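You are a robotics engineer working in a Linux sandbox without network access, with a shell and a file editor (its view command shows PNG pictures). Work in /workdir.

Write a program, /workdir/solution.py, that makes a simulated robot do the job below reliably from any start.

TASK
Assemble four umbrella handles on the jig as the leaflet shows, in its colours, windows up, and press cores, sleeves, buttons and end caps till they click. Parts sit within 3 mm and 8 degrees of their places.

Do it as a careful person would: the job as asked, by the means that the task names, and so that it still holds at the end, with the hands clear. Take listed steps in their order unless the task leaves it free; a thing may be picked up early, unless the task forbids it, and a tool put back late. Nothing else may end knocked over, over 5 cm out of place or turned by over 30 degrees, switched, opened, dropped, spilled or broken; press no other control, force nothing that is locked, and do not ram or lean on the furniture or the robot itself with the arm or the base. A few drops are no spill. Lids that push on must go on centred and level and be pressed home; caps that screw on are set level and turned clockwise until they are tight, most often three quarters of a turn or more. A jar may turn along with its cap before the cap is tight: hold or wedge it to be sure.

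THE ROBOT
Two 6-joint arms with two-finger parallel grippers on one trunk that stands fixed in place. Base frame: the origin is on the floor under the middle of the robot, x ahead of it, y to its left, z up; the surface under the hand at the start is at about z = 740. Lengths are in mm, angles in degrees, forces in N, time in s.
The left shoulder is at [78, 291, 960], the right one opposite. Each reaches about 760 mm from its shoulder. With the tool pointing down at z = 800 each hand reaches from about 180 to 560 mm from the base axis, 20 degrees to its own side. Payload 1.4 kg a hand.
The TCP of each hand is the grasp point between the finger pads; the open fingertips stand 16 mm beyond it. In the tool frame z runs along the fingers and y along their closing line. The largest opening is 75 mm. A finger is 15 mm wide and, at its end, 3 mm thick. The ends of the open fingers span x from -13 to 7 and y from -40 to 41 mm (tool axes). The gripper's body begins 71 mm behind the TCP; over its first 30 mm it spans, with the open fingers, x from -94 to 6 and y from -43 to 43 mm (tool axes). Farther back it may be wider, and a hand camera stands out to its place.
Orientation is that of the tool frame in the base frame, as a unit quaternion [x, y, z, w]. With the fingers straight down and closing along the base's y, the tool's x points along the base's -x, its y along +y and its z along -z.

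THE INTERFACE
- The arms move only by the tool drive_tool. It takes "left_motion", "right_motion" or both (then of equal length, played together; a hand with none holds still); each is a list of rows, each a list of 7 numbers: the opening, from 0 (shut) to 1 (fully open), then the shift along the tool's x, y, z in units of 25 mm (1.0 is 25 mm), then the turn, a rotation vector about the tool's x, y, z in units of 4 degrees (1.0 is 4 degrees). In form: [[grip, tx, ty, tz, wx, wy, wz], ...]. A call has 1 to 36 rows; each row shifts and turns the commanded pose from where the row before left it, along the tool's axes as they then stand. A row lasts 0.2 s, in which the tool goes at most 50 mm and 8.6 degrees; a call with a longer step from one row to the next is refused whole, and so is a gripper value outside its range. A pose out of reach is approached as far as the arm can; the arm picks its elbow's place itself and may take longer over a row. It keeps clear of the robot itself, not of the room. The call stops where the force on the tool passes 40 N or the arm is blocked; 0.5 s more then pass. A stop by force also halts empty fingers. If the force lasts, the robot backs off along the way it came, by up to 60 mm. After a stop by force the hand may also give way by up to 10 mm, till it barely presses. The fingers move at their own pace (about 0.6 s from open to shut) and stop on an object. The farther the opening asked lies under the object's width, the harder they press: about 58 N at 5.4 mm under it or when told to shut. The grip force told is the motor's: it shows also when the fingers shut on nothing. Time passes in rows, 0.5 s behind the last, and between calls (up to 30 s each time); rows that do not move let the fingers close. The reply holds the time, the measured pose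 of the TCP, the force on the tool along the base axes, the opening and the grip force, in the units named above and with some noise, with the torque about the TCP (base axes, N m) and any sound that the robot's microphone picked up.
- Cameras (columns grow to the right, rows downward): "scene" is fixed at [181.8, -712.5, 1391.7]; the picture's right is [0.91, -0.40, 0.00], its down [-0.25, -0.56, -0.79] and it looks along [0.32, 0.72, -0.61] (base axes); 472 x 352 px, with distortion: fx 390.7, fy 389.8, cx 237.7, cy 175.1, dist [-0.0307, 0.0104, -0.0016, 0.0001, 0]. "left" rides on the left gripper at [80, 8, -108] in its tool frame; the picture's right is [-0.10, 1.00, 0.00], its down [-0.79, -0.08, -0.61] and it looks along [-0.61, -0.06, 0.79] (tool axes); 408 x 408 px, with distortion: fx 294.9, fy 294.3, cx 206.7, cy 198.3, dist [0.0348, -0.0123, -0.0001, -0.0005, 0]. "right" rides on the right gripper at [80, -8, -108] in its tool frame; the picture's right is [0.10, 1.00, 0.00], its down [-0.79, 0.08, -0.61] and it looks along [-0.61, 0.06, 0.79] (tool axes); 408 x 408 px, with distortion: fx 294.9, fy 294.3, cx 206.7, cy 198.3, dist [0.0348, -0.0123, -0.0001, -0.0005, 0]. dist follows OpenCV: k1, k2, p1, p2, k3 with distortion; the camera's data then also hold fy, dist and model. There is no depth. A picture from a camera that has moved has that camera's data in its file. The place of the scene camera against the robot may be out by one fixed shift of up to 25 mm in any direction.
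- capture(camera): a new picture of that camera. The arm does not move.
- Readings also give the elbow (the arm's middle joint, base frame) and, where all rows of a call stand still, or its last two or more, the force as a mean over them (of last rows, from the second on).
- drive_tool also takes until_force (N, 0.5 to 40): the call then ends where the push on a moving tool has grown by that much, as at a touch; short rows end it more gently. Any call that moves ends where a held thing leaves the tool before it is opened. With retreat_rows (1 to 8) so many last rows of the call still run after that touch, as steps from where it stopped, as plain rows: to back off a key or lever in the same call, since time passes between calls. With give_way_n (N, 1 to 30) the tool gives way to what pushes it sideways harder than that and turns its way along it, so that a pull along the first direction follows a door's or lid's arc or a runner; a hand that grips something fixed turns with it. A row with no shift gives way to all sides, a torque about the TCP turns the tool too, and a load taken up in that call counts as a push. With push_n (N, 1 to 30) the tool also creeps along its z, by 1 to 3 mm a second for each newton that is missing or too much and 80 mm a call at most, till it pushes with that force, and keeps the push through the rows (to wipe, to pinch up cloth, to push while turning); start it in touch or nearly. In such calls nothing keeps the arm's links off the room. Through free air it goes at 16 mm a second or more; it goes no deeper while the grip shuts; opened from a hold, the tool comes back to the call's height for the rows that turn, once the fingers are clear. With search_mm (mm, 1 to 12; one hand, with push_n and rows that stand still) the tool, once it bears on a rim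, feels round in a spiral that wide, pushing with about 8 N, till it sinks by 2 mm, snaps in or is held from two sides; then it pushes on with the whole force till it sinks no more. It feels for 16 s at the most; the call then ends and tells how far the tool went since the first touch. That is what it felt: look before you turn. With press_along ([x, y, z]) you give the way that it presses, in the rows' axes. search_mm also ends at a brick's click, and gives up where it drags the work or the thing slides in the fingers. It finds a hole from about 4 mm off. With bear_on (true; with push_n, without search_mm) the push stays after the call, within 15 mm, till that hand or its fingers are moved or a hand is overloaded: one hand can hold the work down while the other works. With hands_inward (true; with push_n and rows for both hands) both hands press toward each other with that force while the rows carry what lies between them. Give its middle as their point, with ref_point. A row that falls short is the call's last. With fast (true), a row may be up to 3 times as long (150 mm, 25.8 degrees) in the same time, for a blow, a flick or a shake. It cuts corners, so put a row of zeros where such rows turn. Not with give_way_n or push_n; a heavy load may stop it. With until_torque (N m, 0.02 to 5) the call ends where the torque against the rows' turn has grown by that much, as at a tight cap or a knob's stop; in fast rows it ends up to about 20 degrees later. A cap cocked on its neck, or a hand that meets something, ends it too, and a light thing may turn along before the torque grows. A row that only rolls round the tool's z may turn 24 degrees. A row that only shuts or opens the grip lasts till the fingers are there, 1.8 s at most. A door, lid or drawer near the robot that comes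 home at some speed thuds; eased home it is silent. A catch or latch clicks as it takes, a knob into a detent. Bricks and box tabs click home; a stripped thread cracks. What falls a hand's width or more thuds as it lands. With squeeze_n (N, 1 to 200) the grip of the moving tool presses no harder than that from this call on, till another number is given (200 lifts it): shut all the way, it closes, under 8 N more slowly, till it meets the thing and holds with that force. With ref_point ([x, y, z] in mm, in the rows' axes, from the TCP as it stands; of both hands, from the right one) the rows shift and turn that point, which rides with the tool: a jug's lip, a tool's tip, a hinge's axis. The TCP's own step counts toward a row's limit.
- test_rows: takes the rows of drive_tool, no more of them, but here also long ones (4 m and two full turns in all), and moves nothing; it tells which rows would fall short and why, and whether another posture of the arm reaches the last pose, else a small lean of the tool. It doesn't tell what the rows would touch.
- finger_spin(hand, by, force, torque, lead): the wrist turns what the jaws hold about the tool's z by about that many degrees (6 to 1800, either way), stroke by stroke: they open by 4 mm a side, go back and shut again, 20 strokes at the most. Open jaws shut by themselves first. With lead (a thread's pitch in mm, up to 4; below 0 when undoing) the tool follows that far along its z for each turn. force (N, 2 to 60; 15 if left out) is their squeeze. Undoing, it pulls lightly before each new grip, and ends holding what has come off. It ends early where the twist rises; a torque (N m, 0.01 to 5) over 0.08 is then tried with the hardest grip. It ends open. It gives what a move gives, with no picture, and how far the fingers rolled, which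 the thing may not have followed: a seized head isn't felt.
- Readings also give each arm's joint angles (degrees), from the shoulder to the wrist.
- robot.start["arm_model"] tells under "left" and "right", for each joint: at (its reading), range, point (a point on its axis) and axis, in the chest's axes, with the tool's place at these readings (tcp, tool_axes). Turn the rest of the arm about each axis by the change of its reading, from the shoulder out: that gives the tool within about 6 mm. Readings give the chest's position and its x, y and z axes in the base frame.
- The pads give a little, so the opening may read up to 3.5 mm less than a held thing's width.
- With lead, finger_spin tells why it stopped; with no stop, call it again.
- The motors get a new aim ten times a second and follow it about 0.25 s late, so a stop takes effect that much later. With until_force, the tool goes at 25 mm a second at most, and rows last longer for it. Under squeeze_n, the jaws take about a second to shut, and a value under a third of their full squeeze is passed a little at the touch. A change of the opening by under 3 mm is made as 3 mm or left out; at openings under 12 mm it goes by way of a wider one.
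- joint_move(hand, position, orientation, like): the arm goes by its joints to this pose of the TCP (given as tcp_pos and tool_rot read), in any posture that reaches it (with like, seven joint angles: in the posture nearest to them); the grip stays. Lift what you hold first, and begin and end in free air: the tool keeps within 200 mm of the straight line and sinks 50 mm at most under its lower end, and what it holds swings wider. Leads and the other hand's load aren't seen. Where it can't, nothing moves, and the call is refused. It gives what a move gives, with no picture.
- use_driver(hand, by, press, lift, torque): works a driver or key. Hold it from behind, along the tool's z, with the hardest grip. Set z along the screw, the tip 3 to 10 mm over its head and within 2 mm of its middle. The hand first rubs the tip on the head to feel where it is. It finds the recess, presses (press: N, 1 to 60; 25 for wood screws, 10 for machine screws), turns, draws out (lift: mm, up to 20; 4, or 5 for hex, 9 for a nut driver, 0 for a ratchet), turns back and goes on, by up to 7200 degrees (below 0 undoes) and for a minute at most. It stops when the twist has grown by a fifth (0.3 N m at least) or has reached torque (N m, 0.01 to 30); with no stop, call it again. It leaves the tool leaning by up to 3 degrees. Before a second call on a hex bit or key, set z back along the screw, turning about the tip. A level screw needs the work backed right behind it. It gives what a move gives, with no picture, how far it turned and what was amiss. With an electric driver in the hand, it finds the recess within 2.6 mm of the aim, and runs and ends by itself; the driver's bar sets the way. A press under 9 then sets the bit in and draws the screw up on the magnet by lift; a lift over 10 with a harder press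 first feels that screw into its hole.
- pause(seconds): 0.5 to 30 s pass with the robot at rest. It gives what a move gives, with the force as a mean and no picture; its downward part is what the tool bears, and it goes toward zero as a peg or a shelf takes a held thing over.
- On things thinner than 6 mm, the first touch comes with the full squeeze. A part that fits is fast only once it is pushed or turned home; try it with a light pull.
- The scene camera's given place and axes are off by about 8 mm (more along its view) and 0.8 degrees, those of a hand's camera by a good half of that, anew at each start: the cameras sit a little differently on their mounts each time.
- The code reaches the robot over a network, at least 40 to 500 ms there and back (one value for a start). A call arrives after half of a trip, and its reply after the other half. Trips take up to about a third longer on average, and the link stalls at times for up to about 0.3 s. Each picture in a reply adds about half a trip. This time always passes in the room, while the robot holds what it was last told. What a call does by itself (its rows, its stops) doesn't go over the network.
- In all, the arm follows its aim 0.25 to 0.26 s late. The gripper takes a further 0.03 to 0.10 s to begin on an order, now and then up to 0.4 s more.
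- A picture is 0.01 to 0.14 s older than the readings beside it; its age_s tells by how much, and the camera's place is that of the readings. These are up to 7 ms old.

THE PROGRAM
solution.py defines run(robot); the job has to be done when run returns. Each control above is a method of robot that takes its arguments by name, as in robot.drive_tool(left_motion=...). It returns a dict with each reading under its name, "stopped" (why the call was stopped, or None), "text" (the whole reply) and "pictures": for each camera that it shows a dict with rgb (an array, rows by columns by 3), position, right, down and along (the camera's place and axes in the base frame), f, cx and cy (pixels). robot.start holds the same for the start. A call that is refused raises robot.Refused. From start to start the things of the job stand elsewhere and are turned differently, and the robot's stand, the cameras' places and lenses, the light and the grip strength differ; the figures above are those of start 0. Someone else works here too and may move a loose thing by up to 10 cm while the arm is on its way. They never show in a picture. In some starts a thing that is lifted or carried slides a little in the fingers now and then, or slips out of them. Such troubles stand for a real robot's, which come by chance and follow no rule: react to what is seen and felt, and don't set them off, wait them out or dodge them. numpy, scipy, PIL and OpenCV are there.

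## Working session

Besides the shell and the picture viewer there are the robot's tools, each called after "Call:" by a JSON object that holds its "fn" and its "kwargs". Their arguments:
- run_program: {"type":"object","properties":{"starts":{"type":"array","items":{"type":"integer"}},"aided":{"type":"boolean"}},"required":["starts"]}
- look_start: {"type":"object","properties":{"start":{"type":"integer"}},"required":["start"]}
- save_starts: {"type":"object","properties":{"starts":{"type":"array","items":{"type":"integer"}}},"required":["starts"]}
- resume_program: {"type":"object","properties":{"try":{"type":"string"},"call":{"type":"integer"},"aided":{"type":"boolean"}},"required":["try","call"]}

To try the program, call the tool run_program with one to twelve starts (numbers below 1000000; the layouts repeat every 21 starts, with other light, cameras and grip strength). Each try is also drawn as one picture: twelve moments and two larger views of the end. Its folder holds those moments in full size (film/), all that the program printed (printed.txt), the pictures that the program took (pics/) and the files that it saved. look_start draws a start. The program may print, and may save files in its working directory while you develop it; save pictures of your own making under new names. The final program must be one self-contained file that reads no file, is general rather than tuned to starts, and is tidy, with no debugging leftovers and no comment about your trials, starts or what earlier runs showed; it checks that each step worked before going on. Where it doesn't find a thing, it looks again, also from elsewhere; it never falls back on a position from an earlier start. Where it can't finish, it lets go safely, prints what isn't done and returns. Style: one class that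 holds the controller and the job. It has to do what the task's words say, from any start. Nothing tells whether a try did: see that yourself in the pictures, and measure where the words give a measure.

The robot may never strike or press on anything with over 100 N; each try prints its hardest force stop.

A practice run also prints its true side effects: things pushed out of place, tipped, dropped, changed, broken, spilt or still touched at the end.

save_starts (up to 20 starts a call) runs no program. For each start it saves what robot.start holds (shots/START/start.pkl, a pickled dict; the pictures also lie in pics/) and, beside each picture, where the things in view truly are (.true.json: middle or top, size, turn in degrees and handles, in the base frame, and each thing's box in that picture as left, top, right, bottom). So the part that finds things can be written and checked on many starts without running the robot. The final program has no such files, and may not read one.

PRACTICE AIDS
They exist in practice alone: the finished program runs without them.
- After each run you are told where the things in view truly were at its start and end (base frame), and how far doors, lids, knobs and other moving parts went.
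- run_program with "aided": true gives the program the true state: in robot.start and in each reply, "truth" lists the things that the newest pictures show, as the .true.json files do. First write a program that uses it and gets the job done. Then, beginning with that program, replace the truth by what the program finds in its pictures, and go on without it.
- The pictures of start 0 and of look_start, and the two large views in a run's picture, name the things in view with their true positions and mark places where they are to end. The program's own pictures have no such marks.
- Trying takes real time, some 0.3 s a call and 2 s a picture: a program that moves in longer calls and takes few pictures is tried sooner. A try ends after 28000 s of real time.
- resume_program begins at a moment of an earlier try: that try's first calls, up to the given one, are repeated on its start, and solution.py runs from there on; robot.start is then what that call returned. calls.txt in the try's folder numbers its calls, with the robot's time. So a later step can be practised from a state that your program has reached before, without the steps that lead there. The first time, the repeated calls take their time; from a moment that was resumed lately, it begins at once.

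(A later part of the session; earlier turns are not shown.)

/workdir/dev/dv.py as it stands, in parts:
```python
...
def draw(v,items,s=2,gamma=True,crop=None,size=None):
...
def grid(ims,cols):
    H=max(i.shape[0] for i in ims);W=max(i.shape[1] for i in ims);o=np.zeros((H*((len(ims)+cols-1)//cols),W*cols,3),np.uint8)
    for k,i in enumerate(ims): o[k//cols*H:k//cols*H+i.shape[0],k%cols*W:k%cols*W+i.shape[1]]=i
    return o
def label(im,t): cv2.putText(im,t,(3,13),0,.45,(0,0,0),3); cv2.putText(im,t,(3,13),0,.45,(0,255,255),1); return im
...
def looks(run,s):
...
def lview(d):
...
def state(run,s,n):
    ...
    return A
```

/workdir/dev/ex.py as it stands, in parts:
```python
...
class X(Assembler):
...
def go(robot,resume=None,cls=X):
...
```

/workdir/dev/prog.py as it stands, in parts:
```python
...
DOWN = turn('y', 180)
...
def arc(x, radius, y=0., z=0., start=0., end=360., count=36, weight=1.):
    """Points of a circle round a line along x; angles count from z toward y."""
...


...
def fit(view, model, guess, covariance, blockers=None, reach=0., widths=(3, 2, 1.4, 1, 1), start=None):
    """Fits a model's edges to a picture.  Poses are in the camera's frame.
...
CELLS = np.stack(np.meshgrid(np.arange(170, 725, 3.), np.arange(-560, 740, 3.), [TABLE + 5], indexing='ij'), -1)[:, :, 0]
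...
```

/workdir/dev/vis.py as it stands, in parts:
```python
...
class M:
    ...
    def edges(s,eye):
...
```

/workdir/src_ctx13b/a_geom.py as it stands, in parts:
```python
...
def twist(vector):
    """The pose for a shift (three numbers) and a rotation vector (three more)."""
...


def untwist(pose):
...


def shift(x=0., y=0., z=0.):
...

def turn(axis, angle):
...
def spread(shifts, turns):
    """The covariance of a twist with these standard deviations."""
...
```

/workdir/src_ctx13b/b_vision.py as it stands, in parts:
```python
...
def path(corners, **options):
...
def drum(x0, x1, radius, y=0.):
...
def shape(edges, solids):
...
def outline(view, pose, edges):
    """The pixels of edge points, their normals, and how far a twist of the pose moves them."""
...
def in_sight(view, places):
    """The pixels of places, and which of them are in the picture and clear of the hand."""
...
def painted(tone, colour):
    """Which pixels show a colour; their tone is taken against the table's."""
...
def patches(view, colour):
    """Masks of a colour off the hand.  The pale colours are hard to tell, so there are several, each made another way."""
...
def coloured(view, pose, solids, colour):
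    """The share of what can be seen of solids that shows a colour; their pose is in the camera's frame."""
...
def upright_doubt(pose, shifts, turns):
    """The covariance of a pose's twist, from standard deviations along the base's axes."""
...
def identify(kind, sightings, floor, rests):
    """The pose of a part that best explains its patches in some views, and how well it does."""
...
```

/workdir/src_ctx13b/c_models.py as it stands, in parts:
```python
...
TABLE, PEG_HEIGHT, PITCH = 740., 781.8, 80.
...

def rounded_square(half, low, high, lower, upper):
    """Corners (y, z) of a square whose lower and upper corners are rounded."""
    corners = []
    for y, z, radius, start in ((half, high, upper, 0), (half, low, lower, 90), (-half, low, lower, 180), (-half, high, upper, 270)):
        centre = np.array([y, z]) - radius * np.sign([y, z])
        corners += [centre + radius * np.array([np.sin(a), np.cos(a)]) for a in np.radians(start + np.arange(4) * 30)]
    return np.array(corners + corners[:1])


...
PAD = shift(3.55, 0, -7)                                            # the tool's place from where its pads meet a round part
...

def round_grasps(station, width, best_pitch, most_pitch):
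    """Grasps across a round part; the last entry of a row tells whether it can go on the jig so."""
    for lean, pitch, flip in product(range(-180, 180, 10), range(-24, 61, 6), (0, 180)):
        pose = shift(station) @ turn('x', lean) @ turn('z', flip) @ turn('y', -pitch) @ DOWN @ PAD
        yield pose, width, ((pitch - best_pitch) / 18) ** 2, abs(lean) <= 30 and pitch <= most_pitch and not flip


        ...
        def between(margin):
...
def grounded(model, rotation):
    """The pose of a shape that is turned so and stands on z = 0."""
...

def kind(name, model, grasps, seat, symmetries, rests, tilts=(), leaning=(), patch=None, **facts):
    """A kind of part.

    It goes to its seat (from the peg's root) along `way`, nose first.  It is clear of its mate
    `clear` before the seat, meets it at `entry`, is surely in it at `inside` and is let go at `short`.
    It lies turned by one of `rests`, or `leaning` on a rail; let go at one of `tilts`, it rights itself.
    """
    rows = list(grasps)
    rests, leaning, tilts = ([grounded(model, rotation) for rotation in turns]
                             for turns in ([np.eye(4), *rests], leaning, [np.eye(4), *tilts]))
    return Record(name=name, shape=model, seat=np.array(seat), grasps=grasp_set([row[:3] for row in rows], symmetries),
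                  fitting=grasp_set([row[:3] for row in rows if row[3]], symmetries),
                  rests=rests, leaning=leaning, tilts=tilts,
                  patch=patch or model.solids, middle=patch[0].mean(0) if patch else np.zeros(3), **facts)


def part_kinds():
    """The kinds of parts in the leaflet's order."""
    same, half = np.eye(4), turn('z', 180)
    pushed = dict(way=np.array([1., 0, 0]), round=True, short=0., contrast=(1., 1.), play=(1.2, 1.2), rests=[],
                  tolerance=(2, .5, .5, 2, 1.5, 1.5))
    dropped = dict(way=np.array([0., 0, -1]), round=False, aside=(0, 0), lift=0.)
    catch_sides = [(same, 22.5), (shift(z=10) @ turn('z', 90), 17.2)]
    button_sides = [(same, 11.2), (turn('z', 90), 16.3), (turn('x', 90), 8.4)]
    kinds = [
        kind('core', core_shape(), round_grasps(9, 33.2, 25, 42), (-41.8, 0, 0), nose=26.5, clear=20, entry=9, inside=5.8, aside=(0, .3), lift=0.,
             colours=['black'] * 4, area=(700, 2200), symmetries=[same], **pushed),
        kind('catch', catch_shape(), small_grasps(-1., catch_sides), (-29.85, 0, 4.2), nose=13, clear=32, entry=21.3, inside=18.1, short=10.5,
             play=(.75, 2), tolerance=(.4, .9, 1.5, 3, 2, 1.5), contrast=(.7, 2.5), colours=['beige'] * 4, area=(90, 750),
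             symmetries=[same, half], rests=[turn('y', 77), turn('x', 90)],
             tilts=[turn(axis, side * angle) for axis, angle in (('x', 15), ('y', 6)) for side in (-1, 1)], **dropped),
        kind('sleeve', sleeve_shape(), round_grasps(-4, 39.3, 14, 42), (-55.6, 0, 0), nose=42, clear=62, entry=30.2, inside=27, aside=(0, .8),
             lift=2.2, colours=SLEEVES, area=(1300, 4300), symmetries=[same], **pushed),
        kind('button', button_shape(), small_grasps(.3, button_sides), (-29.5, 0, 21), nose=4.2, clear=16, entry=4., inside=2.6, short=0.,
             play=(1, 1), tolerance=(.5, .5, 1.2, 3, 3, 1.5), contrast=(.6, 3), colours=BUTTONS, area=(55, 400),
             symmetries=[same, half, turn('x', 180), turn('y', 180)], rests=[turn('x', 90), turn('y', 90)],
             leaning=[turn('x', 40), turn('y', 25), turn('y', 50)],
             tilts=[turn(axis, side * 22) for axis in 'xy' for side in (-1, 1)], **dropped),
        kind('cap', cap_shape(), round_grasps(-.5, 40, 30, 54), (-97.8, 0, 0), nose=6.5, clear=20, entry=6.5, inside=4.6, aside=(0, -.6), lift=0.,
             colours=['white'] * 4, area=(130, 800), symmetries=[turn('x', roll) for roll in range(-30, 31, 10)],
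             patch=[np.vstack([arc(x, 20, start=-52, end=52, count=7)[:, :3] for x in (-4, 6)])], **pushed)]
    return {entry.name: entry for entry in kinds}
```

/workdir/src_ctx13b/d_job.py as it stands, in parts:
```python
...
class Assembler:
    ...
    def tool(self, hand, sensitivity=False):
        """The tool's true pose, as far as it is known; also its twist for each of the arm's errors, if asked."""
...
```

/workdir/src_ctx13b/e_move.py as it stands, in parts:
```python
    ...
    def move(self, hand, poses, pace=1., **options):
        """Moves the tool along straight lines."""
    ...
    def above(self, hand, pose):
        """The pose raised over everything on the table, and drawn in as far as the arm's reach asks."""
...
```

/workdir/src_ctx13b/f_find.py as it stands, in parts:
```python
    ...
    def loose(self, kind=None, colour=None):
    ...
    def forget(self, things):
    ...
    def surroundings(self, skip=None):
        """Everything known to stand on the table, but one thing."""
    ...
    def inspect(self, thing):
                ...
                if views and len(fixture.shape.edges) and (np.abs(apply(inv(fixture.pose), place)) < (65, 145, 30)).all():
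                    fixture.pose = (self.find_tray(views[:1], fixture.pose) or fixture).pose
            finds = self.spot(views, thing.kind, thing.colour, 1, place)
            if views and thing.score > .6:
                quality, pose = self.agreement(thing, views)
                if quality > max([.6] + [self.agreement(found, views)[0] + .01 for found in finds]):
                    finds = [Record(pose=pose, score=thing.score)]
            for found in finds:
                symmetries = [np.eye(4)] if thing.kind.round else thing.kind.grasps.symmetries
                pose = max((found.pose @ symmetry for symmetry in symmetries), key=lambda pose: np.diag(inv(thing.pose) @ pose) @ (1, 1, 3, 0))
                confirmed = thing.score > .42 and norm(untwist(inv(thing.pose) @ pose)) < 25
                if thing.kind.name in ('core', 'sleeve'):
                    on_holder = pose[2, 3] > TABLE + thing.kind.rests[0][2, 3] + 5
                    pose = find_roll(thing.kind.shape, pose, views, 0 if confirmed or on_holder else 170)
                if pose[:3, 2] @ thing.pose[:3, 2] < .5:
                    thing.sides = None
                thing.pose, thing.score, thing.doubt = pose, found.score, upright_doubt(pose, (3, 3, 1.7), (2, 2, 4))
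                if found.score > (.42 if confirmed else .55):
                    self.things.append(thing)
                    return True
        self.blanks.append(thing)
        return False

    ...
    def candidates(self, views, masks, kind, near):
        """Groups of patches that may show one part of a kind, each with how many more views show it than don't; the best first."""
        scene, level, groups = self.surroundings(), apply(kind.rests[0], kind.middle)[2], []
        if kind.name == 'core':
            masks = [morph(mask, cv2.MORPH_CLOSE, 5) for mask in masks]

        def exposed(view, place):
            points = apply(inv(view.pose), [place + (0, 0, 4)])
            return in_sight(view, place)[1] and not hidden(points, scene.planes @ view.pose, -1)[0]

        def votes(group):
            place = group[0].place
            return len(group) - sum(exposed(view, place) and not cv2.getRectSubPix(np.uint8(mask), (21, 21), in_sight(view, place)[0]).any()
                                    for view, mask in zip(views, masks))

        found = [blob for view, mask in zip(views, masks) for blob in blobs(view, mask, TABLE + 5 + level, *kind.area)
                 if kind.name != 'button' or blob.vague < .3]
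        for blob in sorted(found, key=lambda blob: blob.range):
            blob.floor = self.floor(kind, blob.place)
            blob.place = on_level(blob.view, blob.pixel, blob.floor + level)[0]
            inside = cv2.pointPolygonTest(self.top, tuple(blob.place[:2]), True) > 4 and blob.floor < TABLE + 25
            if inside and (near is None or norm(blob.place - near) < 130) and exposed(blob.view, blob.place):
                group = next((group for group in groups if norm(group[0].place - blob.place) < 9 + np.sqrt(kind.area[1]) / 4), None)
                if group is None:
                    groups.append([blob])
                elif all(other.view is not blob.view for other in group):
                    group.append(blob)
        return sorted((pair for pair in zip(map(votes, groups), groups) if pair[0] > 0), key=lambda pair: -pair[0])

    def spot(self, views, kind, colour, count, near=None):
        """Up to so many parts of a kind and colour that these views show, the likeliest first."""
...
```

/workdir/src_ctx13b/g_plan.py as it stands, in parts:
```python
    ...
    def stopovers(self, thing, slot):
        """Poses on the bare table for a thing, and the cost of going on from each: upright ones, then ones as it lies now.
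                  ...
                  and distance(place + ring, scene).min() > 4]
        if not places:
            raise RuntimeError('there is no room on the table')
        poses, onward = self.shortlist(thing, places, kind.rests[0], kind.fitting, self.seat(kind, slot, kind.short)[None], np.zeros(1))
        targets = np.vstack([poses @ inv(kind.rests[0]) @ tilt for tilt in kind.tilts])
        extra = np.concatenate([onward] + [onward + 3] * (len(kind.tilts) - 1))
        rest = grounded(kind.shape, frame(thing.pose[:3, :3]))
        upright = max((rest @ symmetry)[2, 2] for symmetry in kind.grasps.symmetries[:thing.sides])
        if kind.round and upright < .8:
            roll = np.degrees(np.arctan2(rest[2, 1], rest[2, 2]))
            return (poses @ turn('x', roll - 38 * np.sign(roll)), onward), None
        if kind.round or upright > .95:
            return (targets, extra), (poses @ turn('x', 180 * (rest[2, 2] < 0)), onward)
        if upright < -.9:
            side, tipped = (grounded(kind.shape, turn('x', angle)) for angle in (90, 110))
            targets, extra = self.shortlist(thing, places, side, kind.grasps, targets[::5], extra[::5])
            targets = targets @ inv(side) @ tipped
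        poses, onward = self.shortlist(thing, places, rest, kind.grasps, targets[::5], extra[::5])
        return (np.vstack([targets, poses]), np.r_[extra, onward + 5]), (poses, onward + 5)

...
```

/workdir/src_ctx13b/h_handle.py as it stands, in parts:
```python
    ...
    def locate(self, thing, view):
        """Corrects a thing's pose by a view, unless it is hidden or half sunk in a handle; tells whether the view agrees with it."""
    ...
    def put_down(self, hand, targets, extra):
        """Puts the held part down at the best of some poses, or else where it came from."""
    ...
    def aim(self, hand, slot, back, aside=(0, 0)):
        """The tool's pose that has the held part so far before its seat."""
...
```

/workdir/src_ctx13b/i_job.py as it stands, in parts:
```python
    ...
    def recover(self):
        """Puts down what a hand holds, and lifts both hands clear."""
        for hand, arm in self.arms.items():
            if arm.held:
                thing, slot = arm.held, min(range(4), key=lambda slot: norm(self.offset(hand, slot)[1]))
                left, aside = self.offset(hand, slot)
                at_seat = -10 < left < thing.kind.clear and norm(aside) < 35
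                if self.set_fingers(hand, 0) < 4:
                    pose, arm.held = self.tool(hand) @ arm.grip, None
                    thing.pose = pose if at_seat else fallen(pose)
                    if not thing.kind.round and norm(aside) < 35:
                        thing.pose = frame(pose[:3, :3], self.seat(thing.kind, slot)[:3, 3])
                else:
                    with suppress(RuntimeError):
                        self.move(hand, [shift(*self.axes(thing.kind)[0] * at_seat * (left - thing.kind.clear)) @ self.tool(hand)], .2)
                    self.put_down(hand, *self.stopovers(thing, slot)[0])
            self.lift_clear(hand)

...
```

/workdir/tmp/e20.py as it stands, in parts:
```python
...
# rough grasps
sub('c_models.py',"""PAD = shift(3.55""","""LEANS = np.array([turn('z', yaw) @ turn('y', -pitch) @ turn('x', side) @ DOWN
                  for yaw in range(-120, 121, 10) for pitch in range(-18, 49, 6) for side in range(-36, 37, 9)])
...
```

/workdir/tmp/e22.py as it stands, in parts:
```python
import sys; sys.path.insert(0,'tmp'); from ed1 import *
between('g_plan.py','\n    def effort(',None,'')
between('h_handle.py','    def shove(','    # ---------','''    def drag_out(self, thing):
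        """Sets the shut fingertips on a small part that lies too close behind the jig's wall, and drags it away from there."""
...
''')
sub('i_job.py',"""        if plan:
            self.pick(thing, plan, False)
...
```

```bash
cd /workdir && sed -n '60,$p' dev/dv.py; cat > tmp/s2.py <<'E'
from v1 import *
run,s=sys.argv[1],int(sys.argv[2]); L=looks(run,s); ims=[]
for a in sys.argv[3:]:
    n=min({d['n'] for d in L},key=lambda m:abs(m-int(a))); d=[d for d in L if d['n']==n][-1]
    ims.append(label(draw(lview(d),[],1),'%d %s'%(n,d['h'])))
cv2.imwrite('tmp/o.png',grid(ims,int(os.environ.get('COLS',3))))
E
python tmp/s2.py 042 85 897 918 943 945 968 970
```

```text
def lview(d):
    b=d['file']; assert b.endswith(d['h']); p=json.load(open(b+'.json')); p['rgb']=cv2.imread(b+'.png')[:,:,::-1].copy()
    v=prepare(p,d['table']); v.pose=d['pose']; v.hand=d['h']; v.gap=d['gap']; v.joints=d['q']; v.command=d['c']; v.n=d['n']
    F=combine([(inv(d['camera']),finger_shape(d['gap']))]); v.blockers,v.free=F.planes,~cover(v,F.solids,3); return v
def state(run,s,n):
    A=Assembler.__new__(Assembler); vars(A).update(load(f'/workdir/runs/{run}_start{s}/state_{n:04d}.pkl')); K=part_kinds()
    for k in K: vars(A.kinds[k]).update(vars(K[k]))
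    return A
```

View /workdir/tmp/o.png

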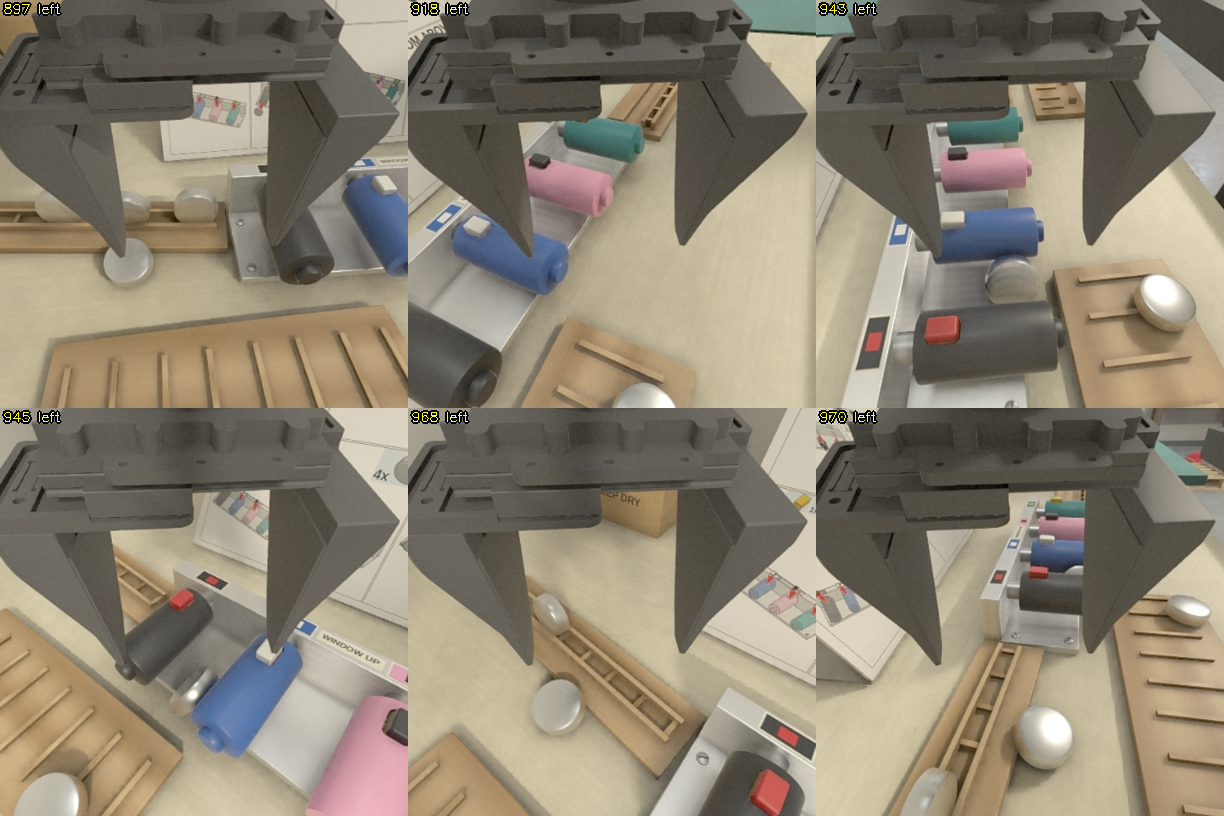

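```bash
cd /workdir && cat > tmp/s3.py <<'E'
from v1 import *
L=looks('042',85); ims=[]
C=[(343,215,759),(473,374,752),(525,437,770),(453,196,768)]
for c,n0 in zip(C,(916,895,966,941)):
    k=0
    for d in L[::-1]:
        if d['tag']=='jig' and d['n']>n0 and k<6:
            v=lview(d); px,ok=in_sight(v,np.array(c,float))
            if ok: k+=1; ims.append(label(draw(v,[],2.5,crop=px,size=200),'%d'%d['n']))
    ims+=[ims[-1]*0]*(6-k)
cv2.imwrite('tmp/o.png',grid(ims,6))
print([(t['name'],t['centre'],t['yaw'],t['tilt'],t.get('size')) for d in L[-1:]+L[-12:-11] for t in d['truth'] if 'cap' in t['name']])
E
python tmp/s3.py
```

```text
[('end cap', [343.0, 215.0, 759.0], -37.0, 8, [40.0, 40.0, 13.0])]
```

View /workdir/tmp/o.png

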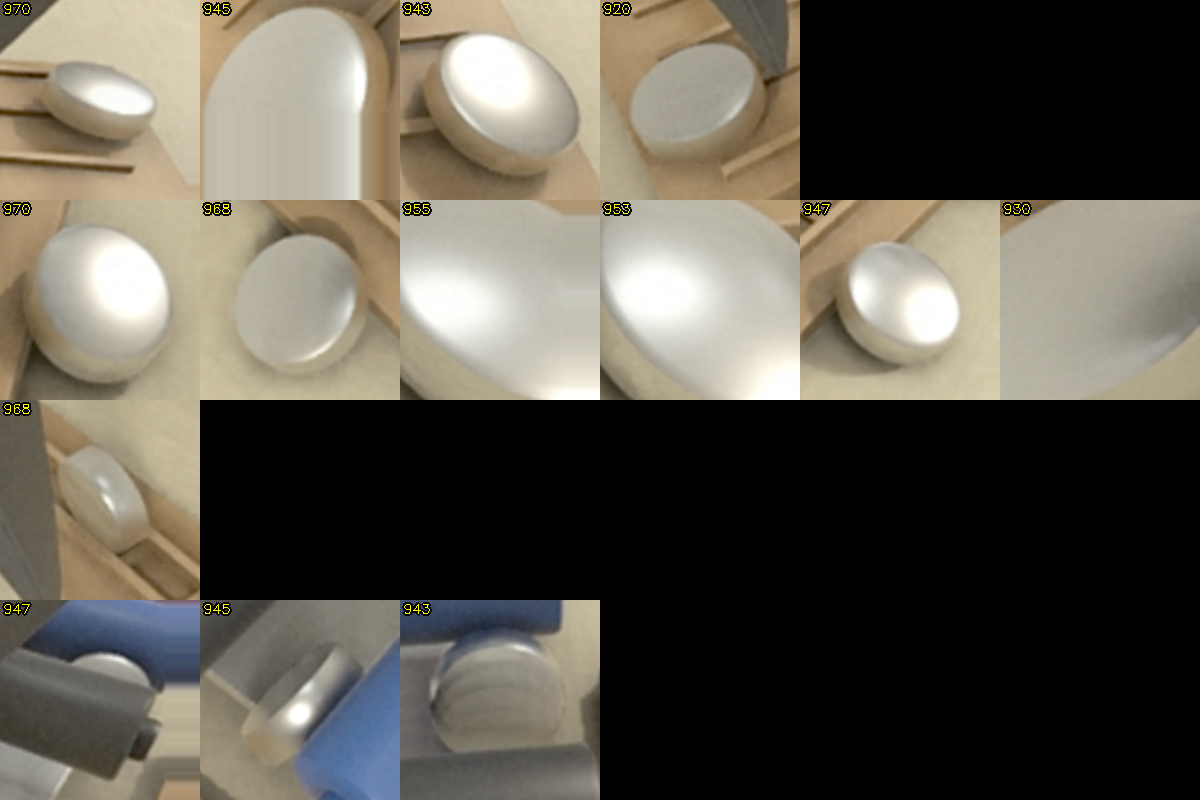

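```bash
cd /workdir && python - <<'E'
import sys; sys.path.insert(0,'tmp'); from ed1 import *
sub('c_models.py','''def round_grasps(station, width, best_pitch, most_pitch):
    """Grasps across a round part; the last entry of a row tells whether it can go on the jig so."""
    for lean, pitch, flip in product(range(-180, 180, 10), range(-24, 61, 6), (0, 180)):
        pose = shift(station) @ turn('x', lean) @ turn('z', flip) @ turn('y', -pitch) @ DOWN @ PAD
        yield pose, width, ((pitch - best_pitch) / 18) ** 2, abs(lean) <= 30 and pitch <= most_pitch and not flip
''','''def round_grasps(stations, width, best_pitch, most_pitch):
    """Grasps across a round part, best at the first station; the last entry of a row tells whether it can go on the jig so."""
    for station, lean, pitch, flip in product(stations, range(-180, 180, 10), range(-24, 61, 6), (0, 180)):
        pose = shift(station) @ turn('x', lean) @ turn('z', flip) @ turn('y', -pitch) @ DOWN @ PAD
        cost = ((pitch - best_pitch) / 18) ** 2 + abs(station - stations[0])
        yield pose, width, cost, abs(lean) <= 30 and pitch <= most_pitch and not flip
''')
sub('c_models.py','round_grasps(9, ','round_grasps([9], ')
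sub('c_models.py','round_grasps(-4, ','round_grasps([-4], ')
sub('c_models.py','round_grasps(-.5, ','round_grasps([-.5, -3], ')
sub('c_models.py',"symmetries=[turn('x', roll) for roll in range(-30, 31, 10)],","symmetries=[turn('x', roll) for roll in (-20, -10, 10, 20, *range(-180, 180, 30))],")
sub('c_models.py','''def kind(name,''','''def toppled(cap):
    """What to look for in place of a cap on its rim: one that lies on its open side."""
    face = arc(-5.8, 19.5)[:, :3]
    return Record(**{**vars(cap), 'rests': [grounded(cap.shape, turn('y', 90))], 'patch': [face], 'middle': face.mean(0),
                     'area': (650, 1900), 'round': False})


def alike(kind, pose, former):
    """Of the poses in which a part looks the same as in one, the nearest to a former pose."""
    turns = [np.eye(4), turn('z', 180)][:1 + (kind.name == 'cap')] if kind.round else kind.grasps.symmetries
    return max((pose @ symmetry for symmetry in turns), key=lambda pose: np.diag(inv(former) @ pose) @ (1, 1, 3, 0))


def kind(name,''')
E
grep -n "def spot" -A26 src/f_find.py | head -5
cat > tmp/c1.py <<'E'
from v1 import *
A=state('042',85,971); L=looks('042',85); G=toppled(A.kinds['cap'])
A.forget([t for t in A.things if t.kind.name=='cap']); ims=[]
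for ns,c in (((897,899),(473,374,752)),((943,945),(343,215,759)),((918,920),(343,215,759)),((968,970),(473,374,752)),((947,949),(473,374,752))):
    V=[lview([d for d in L if d['n']==n][-1]) for n in ns]
    for k in (A.kinds['cap'],G):
        F=A.spot(V,k,'white',3,np.array(c)); print(ns,k is G,[(t.pose[:3,3].round(),t.pose[:3,0],round(t.score,2)) for t in F])
    for v in V:
        M=patches(v,'white'); im=np.dstack([M[0],M[1],painted(v.tone,'white')&v.free]).astype(np.uint8)*150+draw(v,[],1)[::-1,::-1]//3; ims.append(cv2.resize(im[::-1,::-1],(300,300)))
cv2.imwrite('tmp/o.png',grid(ims,4))
E
python build.py; python tmp/c1.py
```

```text
224:    def spot(self, views, kind, colour, count, near=None):
225-        """Up to so many parts of a kind and colour that these views show, the likeliest first."""
226-        things, chosen = [], []
227-        for masks in zip(*[patches(view, colour) for view in views] * (count > 0)):
228-            for vote, group in self.candidates(views, masks, kind, near)[:2 * count + 5]:
(897, 899) False [(array([512., 313., 770.]), array([ 0.99, -0.1 , -0.03]), np.float64(0.59)), (array([515., 375., 770.]), array([ 0.99, -0.12,  0.05]), np.float64(0.58)), (array([469., 385., 770.]), array([0.46, 0.89, 0.02]), np.float64(0.32))]
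(897, 899) True [(array([473., 372., 746.]), array([ 0.07, -0.02, -1.  ]), np.float64(0.76))]
(943, 945) False [(array([354., 225., 770.]), array([ 0.3 ,  0.95, -0.02]), np.float64(0.37)), (array([354., 207., 771.]), array([ 0.97,  0.25, -0.01]), np.float64(0.34))]
(943, 945) True [(array([336., 210., 748.]), array([ 0.04,  0.02, -1.  ]), np.float64(0.8))]
(918, 920) False [(array([346., 209., 770.]), array([ 0.55, -0.83,  0.  ]), np.float64(0.56))]
(918, 920) True [(array([343., 224., 749.]), array([ 0.08,  0.08, -0.99]), np.float64(0.8))]
(968, 970) False [(array([525., 435., 769.]), array([ 0.99, -0.12, -0.  ]), np.float64(0.68)), (array([473., 391., 770.]), array([0.49, 0.87, 0.01]), np.float64(0.34))]
(968, 970) True [(array([474., 372., 746.]), array([ 0.08, -0.  , -1.  ]), np.float64(0.82))]
(947, 949) False [(array([525., 434., 770.]), array([ 0.99, -0.11, -0.02]), np.float64(0.64))]
(947, 949) True [(array([474., 371., 746.]), array([ 0.11,  0.04, -0.99]), np.float64(0.77))]
```

```bash
cd /workdir && cat > tmp/c2.py <<'E'
from v1 import *
A=state('042',85,971); L=looks('042',85); G=toppled(A.kinds['cap'])
A.forget([t for t in A.things if t.kind.name=='cap']); ims=[]
for ns,c in (((897,899),(473,374,752)),((943,945),(343,215,759)),((918,920),(343,215,759)),((968,970),(473,374,752)),((947,949),(473,374,752)),((943,970),(343,215,759))):
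    V=[lview([d for d in L if d['n']==n][-1]) for n in ns]
    t=A.spot(V,G,'white',1,np.array(c))[0]; t.kind=A.kinds['cap']
    for rep in range(2):
        t.doubt=upright_doubt(t.pose,7,(10,10,1))
        for v in V: r=A.locate(t,v)
        print(ns,c,r,t.pose[:3,3],t.pose[:3,0],np.sqrt(np.diag(t.doubt)))
    for v in V: ims.append(draw(v,[(inv(v.pose)@t.pose,t.kind.shape)],2.5,size=200))
cv2.imwrite('tmp/o.png',grid(ims,6))
E
python tmp/c2.py
```

```text
(897, 899) (473, 374, 752) True [473.39 373.67 752.23] [ 0.13  0.17 -0.98] [1.02 0.32 0.61 1.1  1.85 1.73]
(897, 899) (473, 374, 752) True [473.3  373.73 750.62] [ 0.29 -0.03 -0.96] [0.98 0.38 0.32 1.15 1.49 1.31]
(943, 945) (343, 215, 759) True [342.3  215.62 758.4 ] [ 0.09  0.04 -1.  ] [0.89 0.3  0.45 1.09 1.43 1.12]
(943, 945) (343, 215, 759) True [342.44 215.3  759.06] [ 0.09  0.03 -0.99] [0.84 0.31 0.45 1.1  1.36 1.03]
(918, 920) (343, 215, 759) True [343.09 217.49 755.88] [ 0.13  0.06 -0.99] [2.94 0.76 2.47 1.06 1.39 1.52]
(918, 920) (343, 215, 759) True [342.79 214.72 758.59] [ 0.13  0.06 -0.99] [0.71 0.24 0.61 1.11 1.24 1.34]
(968, 970) (473, 374, 752) True [473.34 373.23 750.72] [ 0.27 -0.01 -0.96] [0.73 0.47 0.27 1.09 1.35 1.25]
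(968, 970) (473, 374, 752) True [473.39 373.27 750.79] [ 0.28 -0.01 -0.96] [0.74 0.47 0.27 1.18 1.34 1.25]
(947, 949) (473, 374, 752) True [473.35 373.28 749.83] [ 0.25  0.01 -0.97] [0.83 0.41 0.46 1.11 1.74 1.76]
(947, 949) (473, 374, 752) True [473.37 373.12 750.27] [ 0.26 -0.01 -0.97] [0.82 0.41 0.44 1.22 1.7  1.82]
(943, 970) (343, 215, 759) True [343.58 215.09 759.82] [ 0.1   0.04 -0.99] [0.71 0.84 0.88 1.09 1.03 1.01]
(943, 970) (343, 215, 759) True [343.67 215.25 759.86] [ 0.11  0.03 -0.99] [0.69 0.87 0.89 1.1  0.98 0.93]
```

```bash
cd /workdir && python - <<'E'
import sys; sys.path.insert(0,'tmp'); from ed1 import *
sub('c_models.py',"rests=rests, leaning=leaning, tilts=tilts,","rests=rests, leaning=leaning, tilts=tilts, keyed=hasattr(model, 'mark'), upset=False,")
sub('f_find.py','''                symmetries = [np.eye(4)] if thing.kind.round else thing.kind.grasps.symmetries
                pose = max((found.pose @ symmetry for symmetry in symmetries), key=lambda pose: np.diag(inv(thing.pose) @ pose) @ (1, 1, 3, 0))
''','''                pose = alike(thing.kind, found.pose, thing.pose)
''')
sub('f_find.py',"thing.kind.name in ('core', 'sleeve')","thing.kind.keyed")
sub('h_handle.py',"kind.name in ('core', 'sleeve')","kind.keyed",2)
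sub('f_find.py','''                if found.score > (.42 if confirmed else .55):
''','''                for _ in range(2 if thing.kind.round and abs(pose[2, 0]) > .7 else 0):
                    thing.doubt = upright_doubt(thing.pose, 7, (10, 10, 1))
                    for view in views:
                        self.locate(thing, view)
                    thing.doubt = spread(2.5, 4)
                if found.score > (.42 if confirmed else .55):
''')
sub('f_find.py','''        for masks in zip(*[patches(view, colour) for view in views] * (count > 0)):
            for vote, group in self.candidates(views, masks, kind, near)[:2 * count + 5]:
                score, pose = identify(kind, group[:3], group[0].floor, kind.rests + kind.leaning * int(group[0].floor > TABLE + 9))
''','''        guises = [kind, toppled(kind)] if kind.upset else [kind]
        for guise, masks in product(guises, zip(*[patches(view, colour) for view in views if count > 0])):
            for vote, group in self.candidates(views, masks, guise, near)[:2 * count + 5]:
                score, pose = identify(guise, group[:3], group[0].floor, guise.rests + kind.leaning * int(group[0].floor > TABLE + 9))
                pose = alike(kind, pose, np.eye(4)) if guise.round else pose
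''')
sub('g_plan.py',"if kind.round and upright < .8:","if kind.keyed and upright < .8:")
sub('i_job.py','''                    self.put_down(hand, *self.stopovers(thing, slot)[0])
''','''                    if at_seat and thing.kind.upset:
                        arm.grip, thing.pose = arm.grip @ turn('z', 180), thing.pose @ turn('z', 180)
                    self.put_down(hand, *self.stopovers(thing, slot)[0])
                thing.kind.upset = thing.kind.name == 'cap'
''')
sub('c_models.py',"[np.eye(4), turn('z', 180)][:1 + (kind.name == 'cap')] if kind.round else kind.grasps.symmetries","kind.grasps.symmetries\n    if kind.round:\n        turns = [np.eye(4)] if kind.keyed or abs(pose[2, 0]) > .7 else [np.eye(4), turn('z', 180)]")
E
python build.py; cat > solution.py <<'E'
import sys;sys.path.insert(0,'/workdir/dev')
from ex import *
class Y(X):
    done=()
    def mount(s,h,slot):
        if slot in s.done: return X.mount(s,h,slot)
        s.done+=(slot,)
        a=s.arms[h]; th=a.held; goal=s.above(h,shift(z=12)@s.aim(h,slot,th.kind.clear)); p=s.above(h,s.tool(h))
        part=(.5,.8,.9,0)[slot]
        if part: s.move(h,[p,p@twist(untwist(inv(p)@goal)*part)])
        a.opening=50.; s.move(h,[p@twist(untwist(inv(p)@goal)*(part+.2))]); raise RuntimeError('DROP')
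    def persist(s,step,tries): return X.persist(s,step,min(tries,7))
def run(robot): go(robot,'/workdir/runs/041_start85/state_0876.pkl',Y)
E
```

```text
(no output)
```

Call:
{"fn": "resume_program", "kwargs": {"try": "041_start85", "call": 876, "aided": true}}

```text
start 85: the program ran to its end; ended at 2574 s after 566 calls; force stops 0; side effects: none; picture: runs/043_start85/film.png
truly, at the start (base frame, mm): beige catch middle [588.0, -144.0, 753.0], turned 40.0 degrees; beige catch middle [533.0, -87.0, 753.0], turned 83.0 degrees; beige catch middle [398.0, -38.0, 753.0], turned -128.0 degrees; beige catch middle [402.0, 122.0, 753.0], turned -38.0 degrees; sprung core middle [360.0, -104.0, 767.0], turned -179.0 degrees; sprung core middle [361.0, -166.0, 767.0], turned -179.0 degrees; sprung core middle [362.0, -228.0, 767.0], turned -179.0 degrees; sprung core middle [363.0, -290.0, 767.0], turned -179.0 degrees; black grip sleeve middle [365.0, 267.0, 770.0], turned -178.0 degrees; blue grip sleeve middle [361.0, 391.0, 770.0], turned -178.0 degrees; pink grip sleeve middle [363.0, 329.0, 770.0], turned -178.0 degrees; teal grip sleeve middle [367.0, 205.0, 770.0], turned -178.0 degrees; red button middle [581.0, 18.0, 744.0], turned 13.0 degrees; white button middle [296.0, -248.0, 744.0], turned 32.0 degrees; yellow button middle [571.0, -297.0, 744.0], turned 143.0 degrees; end cap middle [520.0, 375.0, 770.0], turned -152.0 degrees
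truly, at the end (base frame, mm): beige catch middle [495.0, 0.0, 786.0], turned 0.0 degrees; black grip sleeve middle [468.0, 240.0, 782.0], turned 99.0 degrees; blue grip sleeve middle [468.0, 160.0, 782.0], turned 110.0 degrees; pink grip sleeve middle [468.0, 80.0, 782.0], turned 123.0 degrees; teal grip sleeve middle [468.0, 0.0, 782.0], turned 101.0 degrees; white button middle [494.0, 161.0, 803.0], turned 0.0 degrees; black button middle [495.0, 79.0, 803.0], turned 0.0 degrees; yellow button middle [494.0, 0.0, 803.0], turned 179.0 degrees; end cap middle [434.0, 123.0, 751.0], turned 73.0 degrees; sleeve holder middle [367.0, 297.0, 747.0], turned -88.0 degrees; core holder middle [362.0, -197.0, 750.0], turned -89.0 degrees; ring holder middle [470.0, -190.0, 751.0], turned -90.0 degrees
```

```bash
cd /workdir && grep -E "^==|Trying|REPLY|Error|File|inspect|pick|STAGED|MOUNTED|press|done|All f" runs/043*/out.txt | cut -c1-200
```

```text
== cap 0  call 876 t 0 cpu 1 MB 91
  inspect[876+5] white cap (530 495 770) yaw -5 tilt 1 s0.84 -> (532 496 769) yaw -6 tilt 0 s0.81 | true end cap (531 498 770) yaw -152.0 tilt 90
  pick[881] left cost 1.0 w 40.0 open 54.0 [ -8.1   0.    2.    0.  -48.    0. ] tool [ -2. -48.  -5.]
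   [894] REPLY heard: thud
Trying again: DROP
== cap 0  call 897 t 1491 cpu 7 MB 136
  inspect[897+4] white cap (520 373 770) yaw -7 tilt 2 s0.73 -> (519 373 770) yaw -6 tilt 3 s0.87 | true end cap (520 375 770) yaw -131.0 tilt 90
  pick[901] left cost 1.0 w 40.0 open 54.0 [ -8.1   0.    2.    0.  -48.    0. ] tool [ -3. -45.  -6.]
   [933] REPLY heard: snap
  press[934] True at [18.  0.  0.] of 24.9 [0.94 0.62 0.94]
  MOUNTED cap 0 clicks 13
== cap 1  call 937 t 1554 cpu 14 MB 165
  inspect[937+4] white cap (512 304 770) yaw -16 tilt 3 s0.79 -> (513 312 770) yaw -7 tilt 0 s0.74 | true end cap (514 313 770) yaw -147.0 tilt 90
  pick[941] left cost 0.4 w 40.0 open 54.0 [ -7.5  -0.6   3.5   9.7 -35.9  -3.1] tool [ -2. -36.  -6.]
Trying again: DROP
== cap 1  call 958 t 1592 cpu 20 MB 165
  inspect[958+4] white cap (524 433 770) yaw -6 tilt 3 s0.85 -> (526 435 770) yaw -4 tilt 0 s0.81 | true end cap (526 437 770) yaw -165.0 tilt 90
  pick[962] left cost 0.4 w 40.0 open 54.0 [ -7.5  -0.6   3.5   9.7 -35.9  -3.1] tool [ -1. -36.  -4.]
   [987] REPLY heard: snap
  press[988] True at [18. -0.  0.] of 24.6 [1.77 0.65 0.32]
  MOUNTED cap 1 clicks 14
== cap 2  call 991 t 1646 cpu 26 MB 166
  inspect[991+4] white cap (443 318 750) yaw -2 tilt 0 s0.81 -> (437 372 747) yaw -35 tilt 86 s0.69 | true end cap (437 373 747) yaw 177.0 tilt 180
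  pick[995] left cost 5.3 w 40.0 open 54.0 [-10.7  -0.2   1.2   9.2 -53.9  -4.7] tool [-44.  21. 119.]
Trying again: DROP
== cap 2  call 1017 t 1700 cpu 33 MB 166
  inspect[1017+12] white cap (406 157 750) yaw -0 tilt 0 s0.74 -> NONE | true end cap (434 123 751) yaw 73.0 tilt 165
== cap 2  call 1029 t 1728 cpu 38 MB 181
  inspect[1029+14] white cap (400 50 750) yaw -10 tilt 11 s0.69 -> NONE | true end cap (434 123 751) yaw 73.0 tilt 165
== cap 2  call 1043 t 1773 cpu 41 MB 189
  inspect[1095+12] white cap (610 301 760) yaw 8 tilt 2 s0.55 -> NONE | no truth near
== cap 2  call 1107 t 1881 cpu 49 MB 281
  inspect[1107+14] white cap (492 33 760) yaw 80 tilt 0 s0.60 -> NONE | true end cap (434 123 751) yaw 73.0 tilt 165
== cap 2  call 1121 t 1930 cpu 54 MB 281
  inspect[1174+12] white cap (465 204 760) yaw 89 tilt 0 s0.63 -> NONE | true end cap (434 123 751) yaw 73.0 tilt 165
== cap 2  call 1186 t 2046 cpu 63 MB 282
  inspect[1186+12] white cap (627 261 760) yaw 21 tilt 1 s0.52 -> NONE | no truth near
== cap 3  call 1198 t 2076 cpu 65 MB 282
  inspect[1251+12] white cap (461 276 770) yaw -85 tilt 1 s0.59 -> (499 134 760) yaw -91 tilt 2 s0.57 | no truth near
Trying again: no hand can take the cap
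== cap 3  call 1265 t 2201 cpu 81 MB 290
  inspect[1265+12] white cap (477 117 754) yaw -18 tilt 89 s0.59 -> NONE | true end cap (429 188 752) yaw -173.0 tilt 158
== cap 3  call 1277 t 2233 cpu 86 MB 290
  inspect[1277+12] white cap (499 134 760) yaw -91 tilt 2 s0.57 -> NONE | true end cap (425 240 782) yaw -140.0 tilt 90
== cap 3  call 1289 t 2261 cpu 90 MB 290
  inspect[1343+12] white cap (492 33 760) yaw 88 tilt 0 s0.59 -> NONE | no truth near
== cap 3  call 1355 t 2378 cpu 99 MB 290
  inspect[1355+13] white cap (637 -64 760) yaw -32 tilt 0 s0.57 -> NONE | no truth near
== cap 3  call 1368 t 2416 cpu 101 MB 290
  inspect[1422+4] white cap (491 29 760) yaw 83 tilt 1 s0.50 -> (486 33 760) yaw 68 tilt 2 s0.43 | no truth near
Trying again: no hand can take the cap
== cap 3  call 1428 t 2529 cpu 116 MB 290
  inspect[1428+13] white cap (486 33 760) yaw 68 tilt 2 s0.43 -> NONE | no truth near
Not done: cap of handle 3, cap of handle 4
== end  call 1442 t 2574 cpu 121 MB 290
```

```bash
cd /workdir && cat > tmp/s3.py <<'E'
from v1 import *
L=looks('043',85); ims=[]
for c,n0,n1 in (((437,373,747),897,1000),((434,123,751),1017,1045),((429,188,752),1017,1290)):
    k=0
    for d in L:
        if d['tag']=='jig' and n1>d['n']>n0 and k<6:
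            v=lview(d); px,ok=in_sight(v,np.array(c,float))
            if ok and px.min()>40 and px.max()<370: k+=1; ims.append(label(draw(v,[],2,crop=px,size=200),'%d'%d['n']))
    ims+=[ims[-1]*0]*(6-k)
cv2.imwrite('tmp/o.png',grid(ims,6))
E
python tmp/s3.py
```

```text
(no output)
```

View /workdir/tmp/o.png

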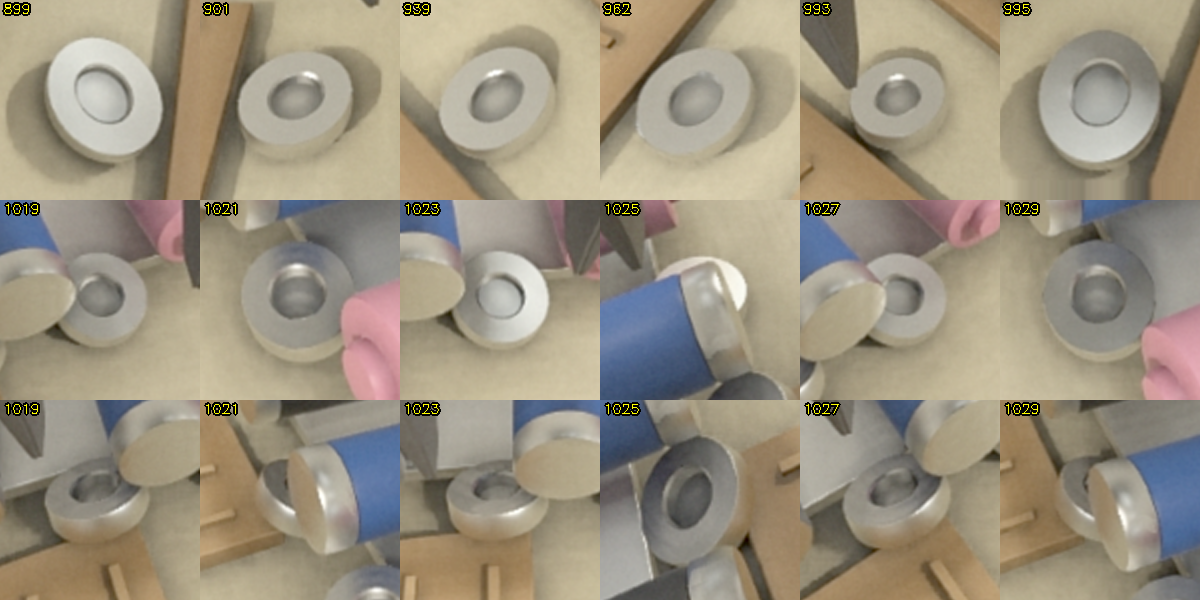

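```bash
cd /workdir && python - <<'E'
import sys; sys.path.insert(0,'tmp'); from ed1 import *
between('c_models.py','def toppled(','def alike(','')
sub('c_models.py','def rounded_square(','''def ring_shape(radius):
    """A circle on the face of a cap; x points into the cap."""
    return shape([arc(0, radius, count=int(2.5 * radius))], [drum(1, 2, radius / 2)])


def rounded_square(''')
sub('c_models.py','range(-24, 61, 6), (0, 180)):\n        pose = shift(station)','range(-24, 31 + 30 * len(stations), 6), (0, 180)):\n        pose = shift(station)')
sub('g_plan.py',"if kind.round or upright > .95:","if kind.keyed or upright > .95:")
sub('f_find.py','''        guises = [kind, toppled(kind)] if kind.upset else [kind]
        for guise, masks in product(guises, zip(*[patches(view, colour) for view in views if count > 0])):
            for vote, group in self.candidates(views, masks, guise, near)[:2 * count + 5]:
                score, pose = identify(guise, group[:3], group[0].floor, guise.rests + kind.leaning * int(group[0].floor > TABLE + 9))
                pose = alike(kind, pose, np.eye(4)) if guise.round else pose
''','''        for masks in zip(*[patches(view, colour) for view in views if count > 0]):
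            for vote, group in self.candidates(views, masks, kind, near)[:2 * count + 5]:
                score, pose = identify(kind, group[:3], group[0].floor, kind.rests + kind.leaning * int(group[0].floor > TABLE + 9))
                pose = alike(kind, pose, np.eye(4)) if kind.round else pose
''')
sub('f_find.py','''    def spot(self,''','''    def flat_caps(self, views):
        """Scores and poses of caps that lie flat.  They mirror what is round them, so they are sought by their outline."""
        rim, hole, scene = ring_shape(19.6), ring_shape(9), self.surroundings()
        tilts = [twist((0, 0, 0, x, y, 0)) @ turn('y', 90) for x, y in ((0, 0), (16, 0), (-16, 0), (0, 16), (0, -16))]
        places = np.array([cell + (0, 0, 12) for cell in CELLS[::12, ::12].reshape(-1, 3) if self.on_table(cell)])
        for view in map(sharpen, views):
            blockers = scene.planes @ shift(z=2.5) @ view.pose
            for place, tilt in product(places[in_sight(view, places)[1] & (norm(places - view.pose[:3, 3], axis=1) < 360)], tilts):
                result = fit(view, rim, inv(view.pose) @ shift(*place) @ tilt, spread([6, 20, 20], [.1, 7, 7]), reach=26)
                if result.quality > .45 and coloured(view, result.pose, [rim.edges[:, :3]], 'white') > .4:
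                    result, inner = (fit(view, model, result.pose, spread(.5, .5), blockers, widths=(1.4, 1)) for model in (rim, hole))
                    pose = view.pose @ result.pose @ shift(6) @ turn('z', 180 * (inner.quality > .4))
                    if result.support > 18 and TABLE < pose[2, 3] < TABLE + 28:
                        yield result.quality, pose, inner.quality, view.n

    def on_table(self, place):
        return cv2.pointPolygonTest(self.top, tuple(place[:2]), True) > 4

    def spot(self,''')
sub('f_find.py',"inside = cv2.pointPolygonTest(self.top, tuple(blob.place[:2]), True) > 4 and","inside = self.on_table(blob.place) and")
E
python build.py; cat > tmp/c3.py <<'E'
from v1 import *
for run,st,ns in (('042',971,(897,899,918,920,943,945,968,970)),('043',1017,(899,901,993,995,1019,1021,1023,1025,1027,1029)),('043',1017,range(1043,1095))):
    A=state(run,85,st); L=looks(run,85); A.forget(A.loose('cap'))
    V=[lview([d for d in L if d['n']==n][-1]) for n in ns if any(d['n']==n for d in L)]; t=time.time(); R=sorted(A.flat_caps(V),key=lambda r:-r[0]); print(run,len(V),'%.0fs'%(time.time()-t)); K=[]
    for r in R:
        if not any(k[3]==r[3] and norm((k[1]-r[1])[:3,3])<15 for k in K): K.append(r)
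    for r in sorted(K,key=lambda r:r[1][1,3]): print('  ',r[3],'%.2f hole %.2f'%(r[0],r[2]),r[1][:3,3].round(),r[1][:3,0])
E
python tmp/c3.py
```

```text
042 8 10s
   943 0.52 hole 0.03 [453. 192. 757.] [-0.21  0.13 -0.97]
   943 0.88 hole 0.16 [338. 212. 750.] [ 0.08  0.05 -1.  ]
   970 0.64 hole 0.34 [345. 216. 757.] [ 0.08 -0.1  -0.99]
   920 0.94 hole 0.03 [343. 217. 756.] [ 0.13  0.03 -0.99]
   945 0.98 hole 0.05 [341. 218. 752.] [ 0.13  0.06 -0.99]
   943 0.75 hole 0.16 [347. 219. 761.] [-0.15 -0.09 -0.98]
   897 0.54 hole 0.47 [605. 323. 753.] [ 0.34 -0.01  0.94]
   920 0.63 hole 0.24 [460. 341. 764.] [ 0.34  0.19 -0.92]
   970 0.70 hole 0.12 [474. 373. 747.] [ 0.12 -0.28 -0.95]
   897 0.83 hole 0.08 [473. 374. 750.] [ 0.24 -0.04 -0.97]
   968 0.89 hole 0.05 [474. 374. 749.] [ 0.3  -0.06 -0.95]
   899 0.72 hole 0.04 [473. 374. 750.] [ 0.34  0.03 -0.94]
043 10 12s
   1019 0.56 hole 0.21 [441. 119. 745.] [-0.04  0.21 -0.98]
   1021 0.78 hole 0.47 [432. 120. 754.] [-0.21 -0.27  0.94]
   1029 0.77 hole 0.42 [434. 123. 752.] [-0.22  0.01  0.98]
   1023 0.84 hole 0.65 [433. 124. 753.] [-0.22 -0.03  0.97]
   1027 0.92 hole 0.58 [433. 124. 753.] [-0.25 -0.01  0.97]
   1025 0.93 hole 0.00 [434. 125. 753.] [ 0.24 -0.   -0.97]
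   1019 0.85 hole 0.41 [429. 126. 757.] [-0.35  0.15  0.92]
   1023 0.75 hole 0.10 [422. 188. 757.] [-0.12  0.08 -0.99]
   1025 0.63 hole 0.71 [429. 189. 752.] [0.33 0.1  0.94]
   1019 0.72 hole 0.15 [422. 189. 758.] [-0.11  0.02 -0.99]
   1019 0.61 hole 0.34 [433. 189. 746.] [-0.27 -0.06 -0.96]
   1027 0.65 hole 0.12 [424. 190. 756.] [-0.09 -0.02 -1.  ]
   993 0.52 hole 0.35 [595. 263. 765.] [-0.42 -0.06 -0.91]
   993 0.61 hole 0.15 [430. 361. 761.] [ 0.01  0.28 -0.96]
   899 0.49 hole 0.29 [526. 368. 755.] [-0.36  0.06 -0.93]
   901 0.94 hole 0.52 [437. 371. 748.] [0.01 0.03 1.  ]
   899 0.98 hole 0.59 [437. 373. 748.] [ 0.03 -0.01  1.  ]
   995 0.93 hole 0.89 [437. 373. 748.] [ 0.02 -0.03  1.  ]
   993 0.93 hole 0.74 [437. 373. 745.] [-0.03  0.01  1.  ]
   899 0.45 hole 0.17 [447. 388. 751.] [-0.23  0.02 -0.97]
043 31 27s
   1043 0.54 hole 0.19 [617.  18. 755.] [-0.35  0.01 -0.94]
   1043 0.53 hole 0.33 [604.  74. 764.] [-0.42  0.   -0.91]
   1093 0.44 hole 0.32 [601.  77. 767.] [-0.46  0.06 -0.89]
   1043 0.85 hole 0.44 [434. 122. 752.] [-0.26  0.02  0.97]
   1076 0.95 hole 0.66 [435. 123. 754.] [-0.27  0.01  0.96]
   1070 0.84 hole 0.51 [432. 124. 753.] [-0.28  0.08  0.96]
   1079 0.95 hole 0.48 [433. 124. 752.] [-0.22  0.02  0.98]
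   1049 0.42 hole 0.09 [424. 128. 745.] [ 0.05  0.32 -0.94]
   1043 0.49 hole 0.28 [606. 182. 757.] [-0.39 -0.04 -0.92]
   1079 0.75 hole 0.66 [430. 188. 750.] [ 0.34 -0.    0.94]
   1049 0.66 hole 0.19 [421. 190. 749.] [-0.3   0.05 -0.95]
   1070 0.76 hole 0.73 [432. 191. 745.] [ 0.35 -0.01  0.94]
```

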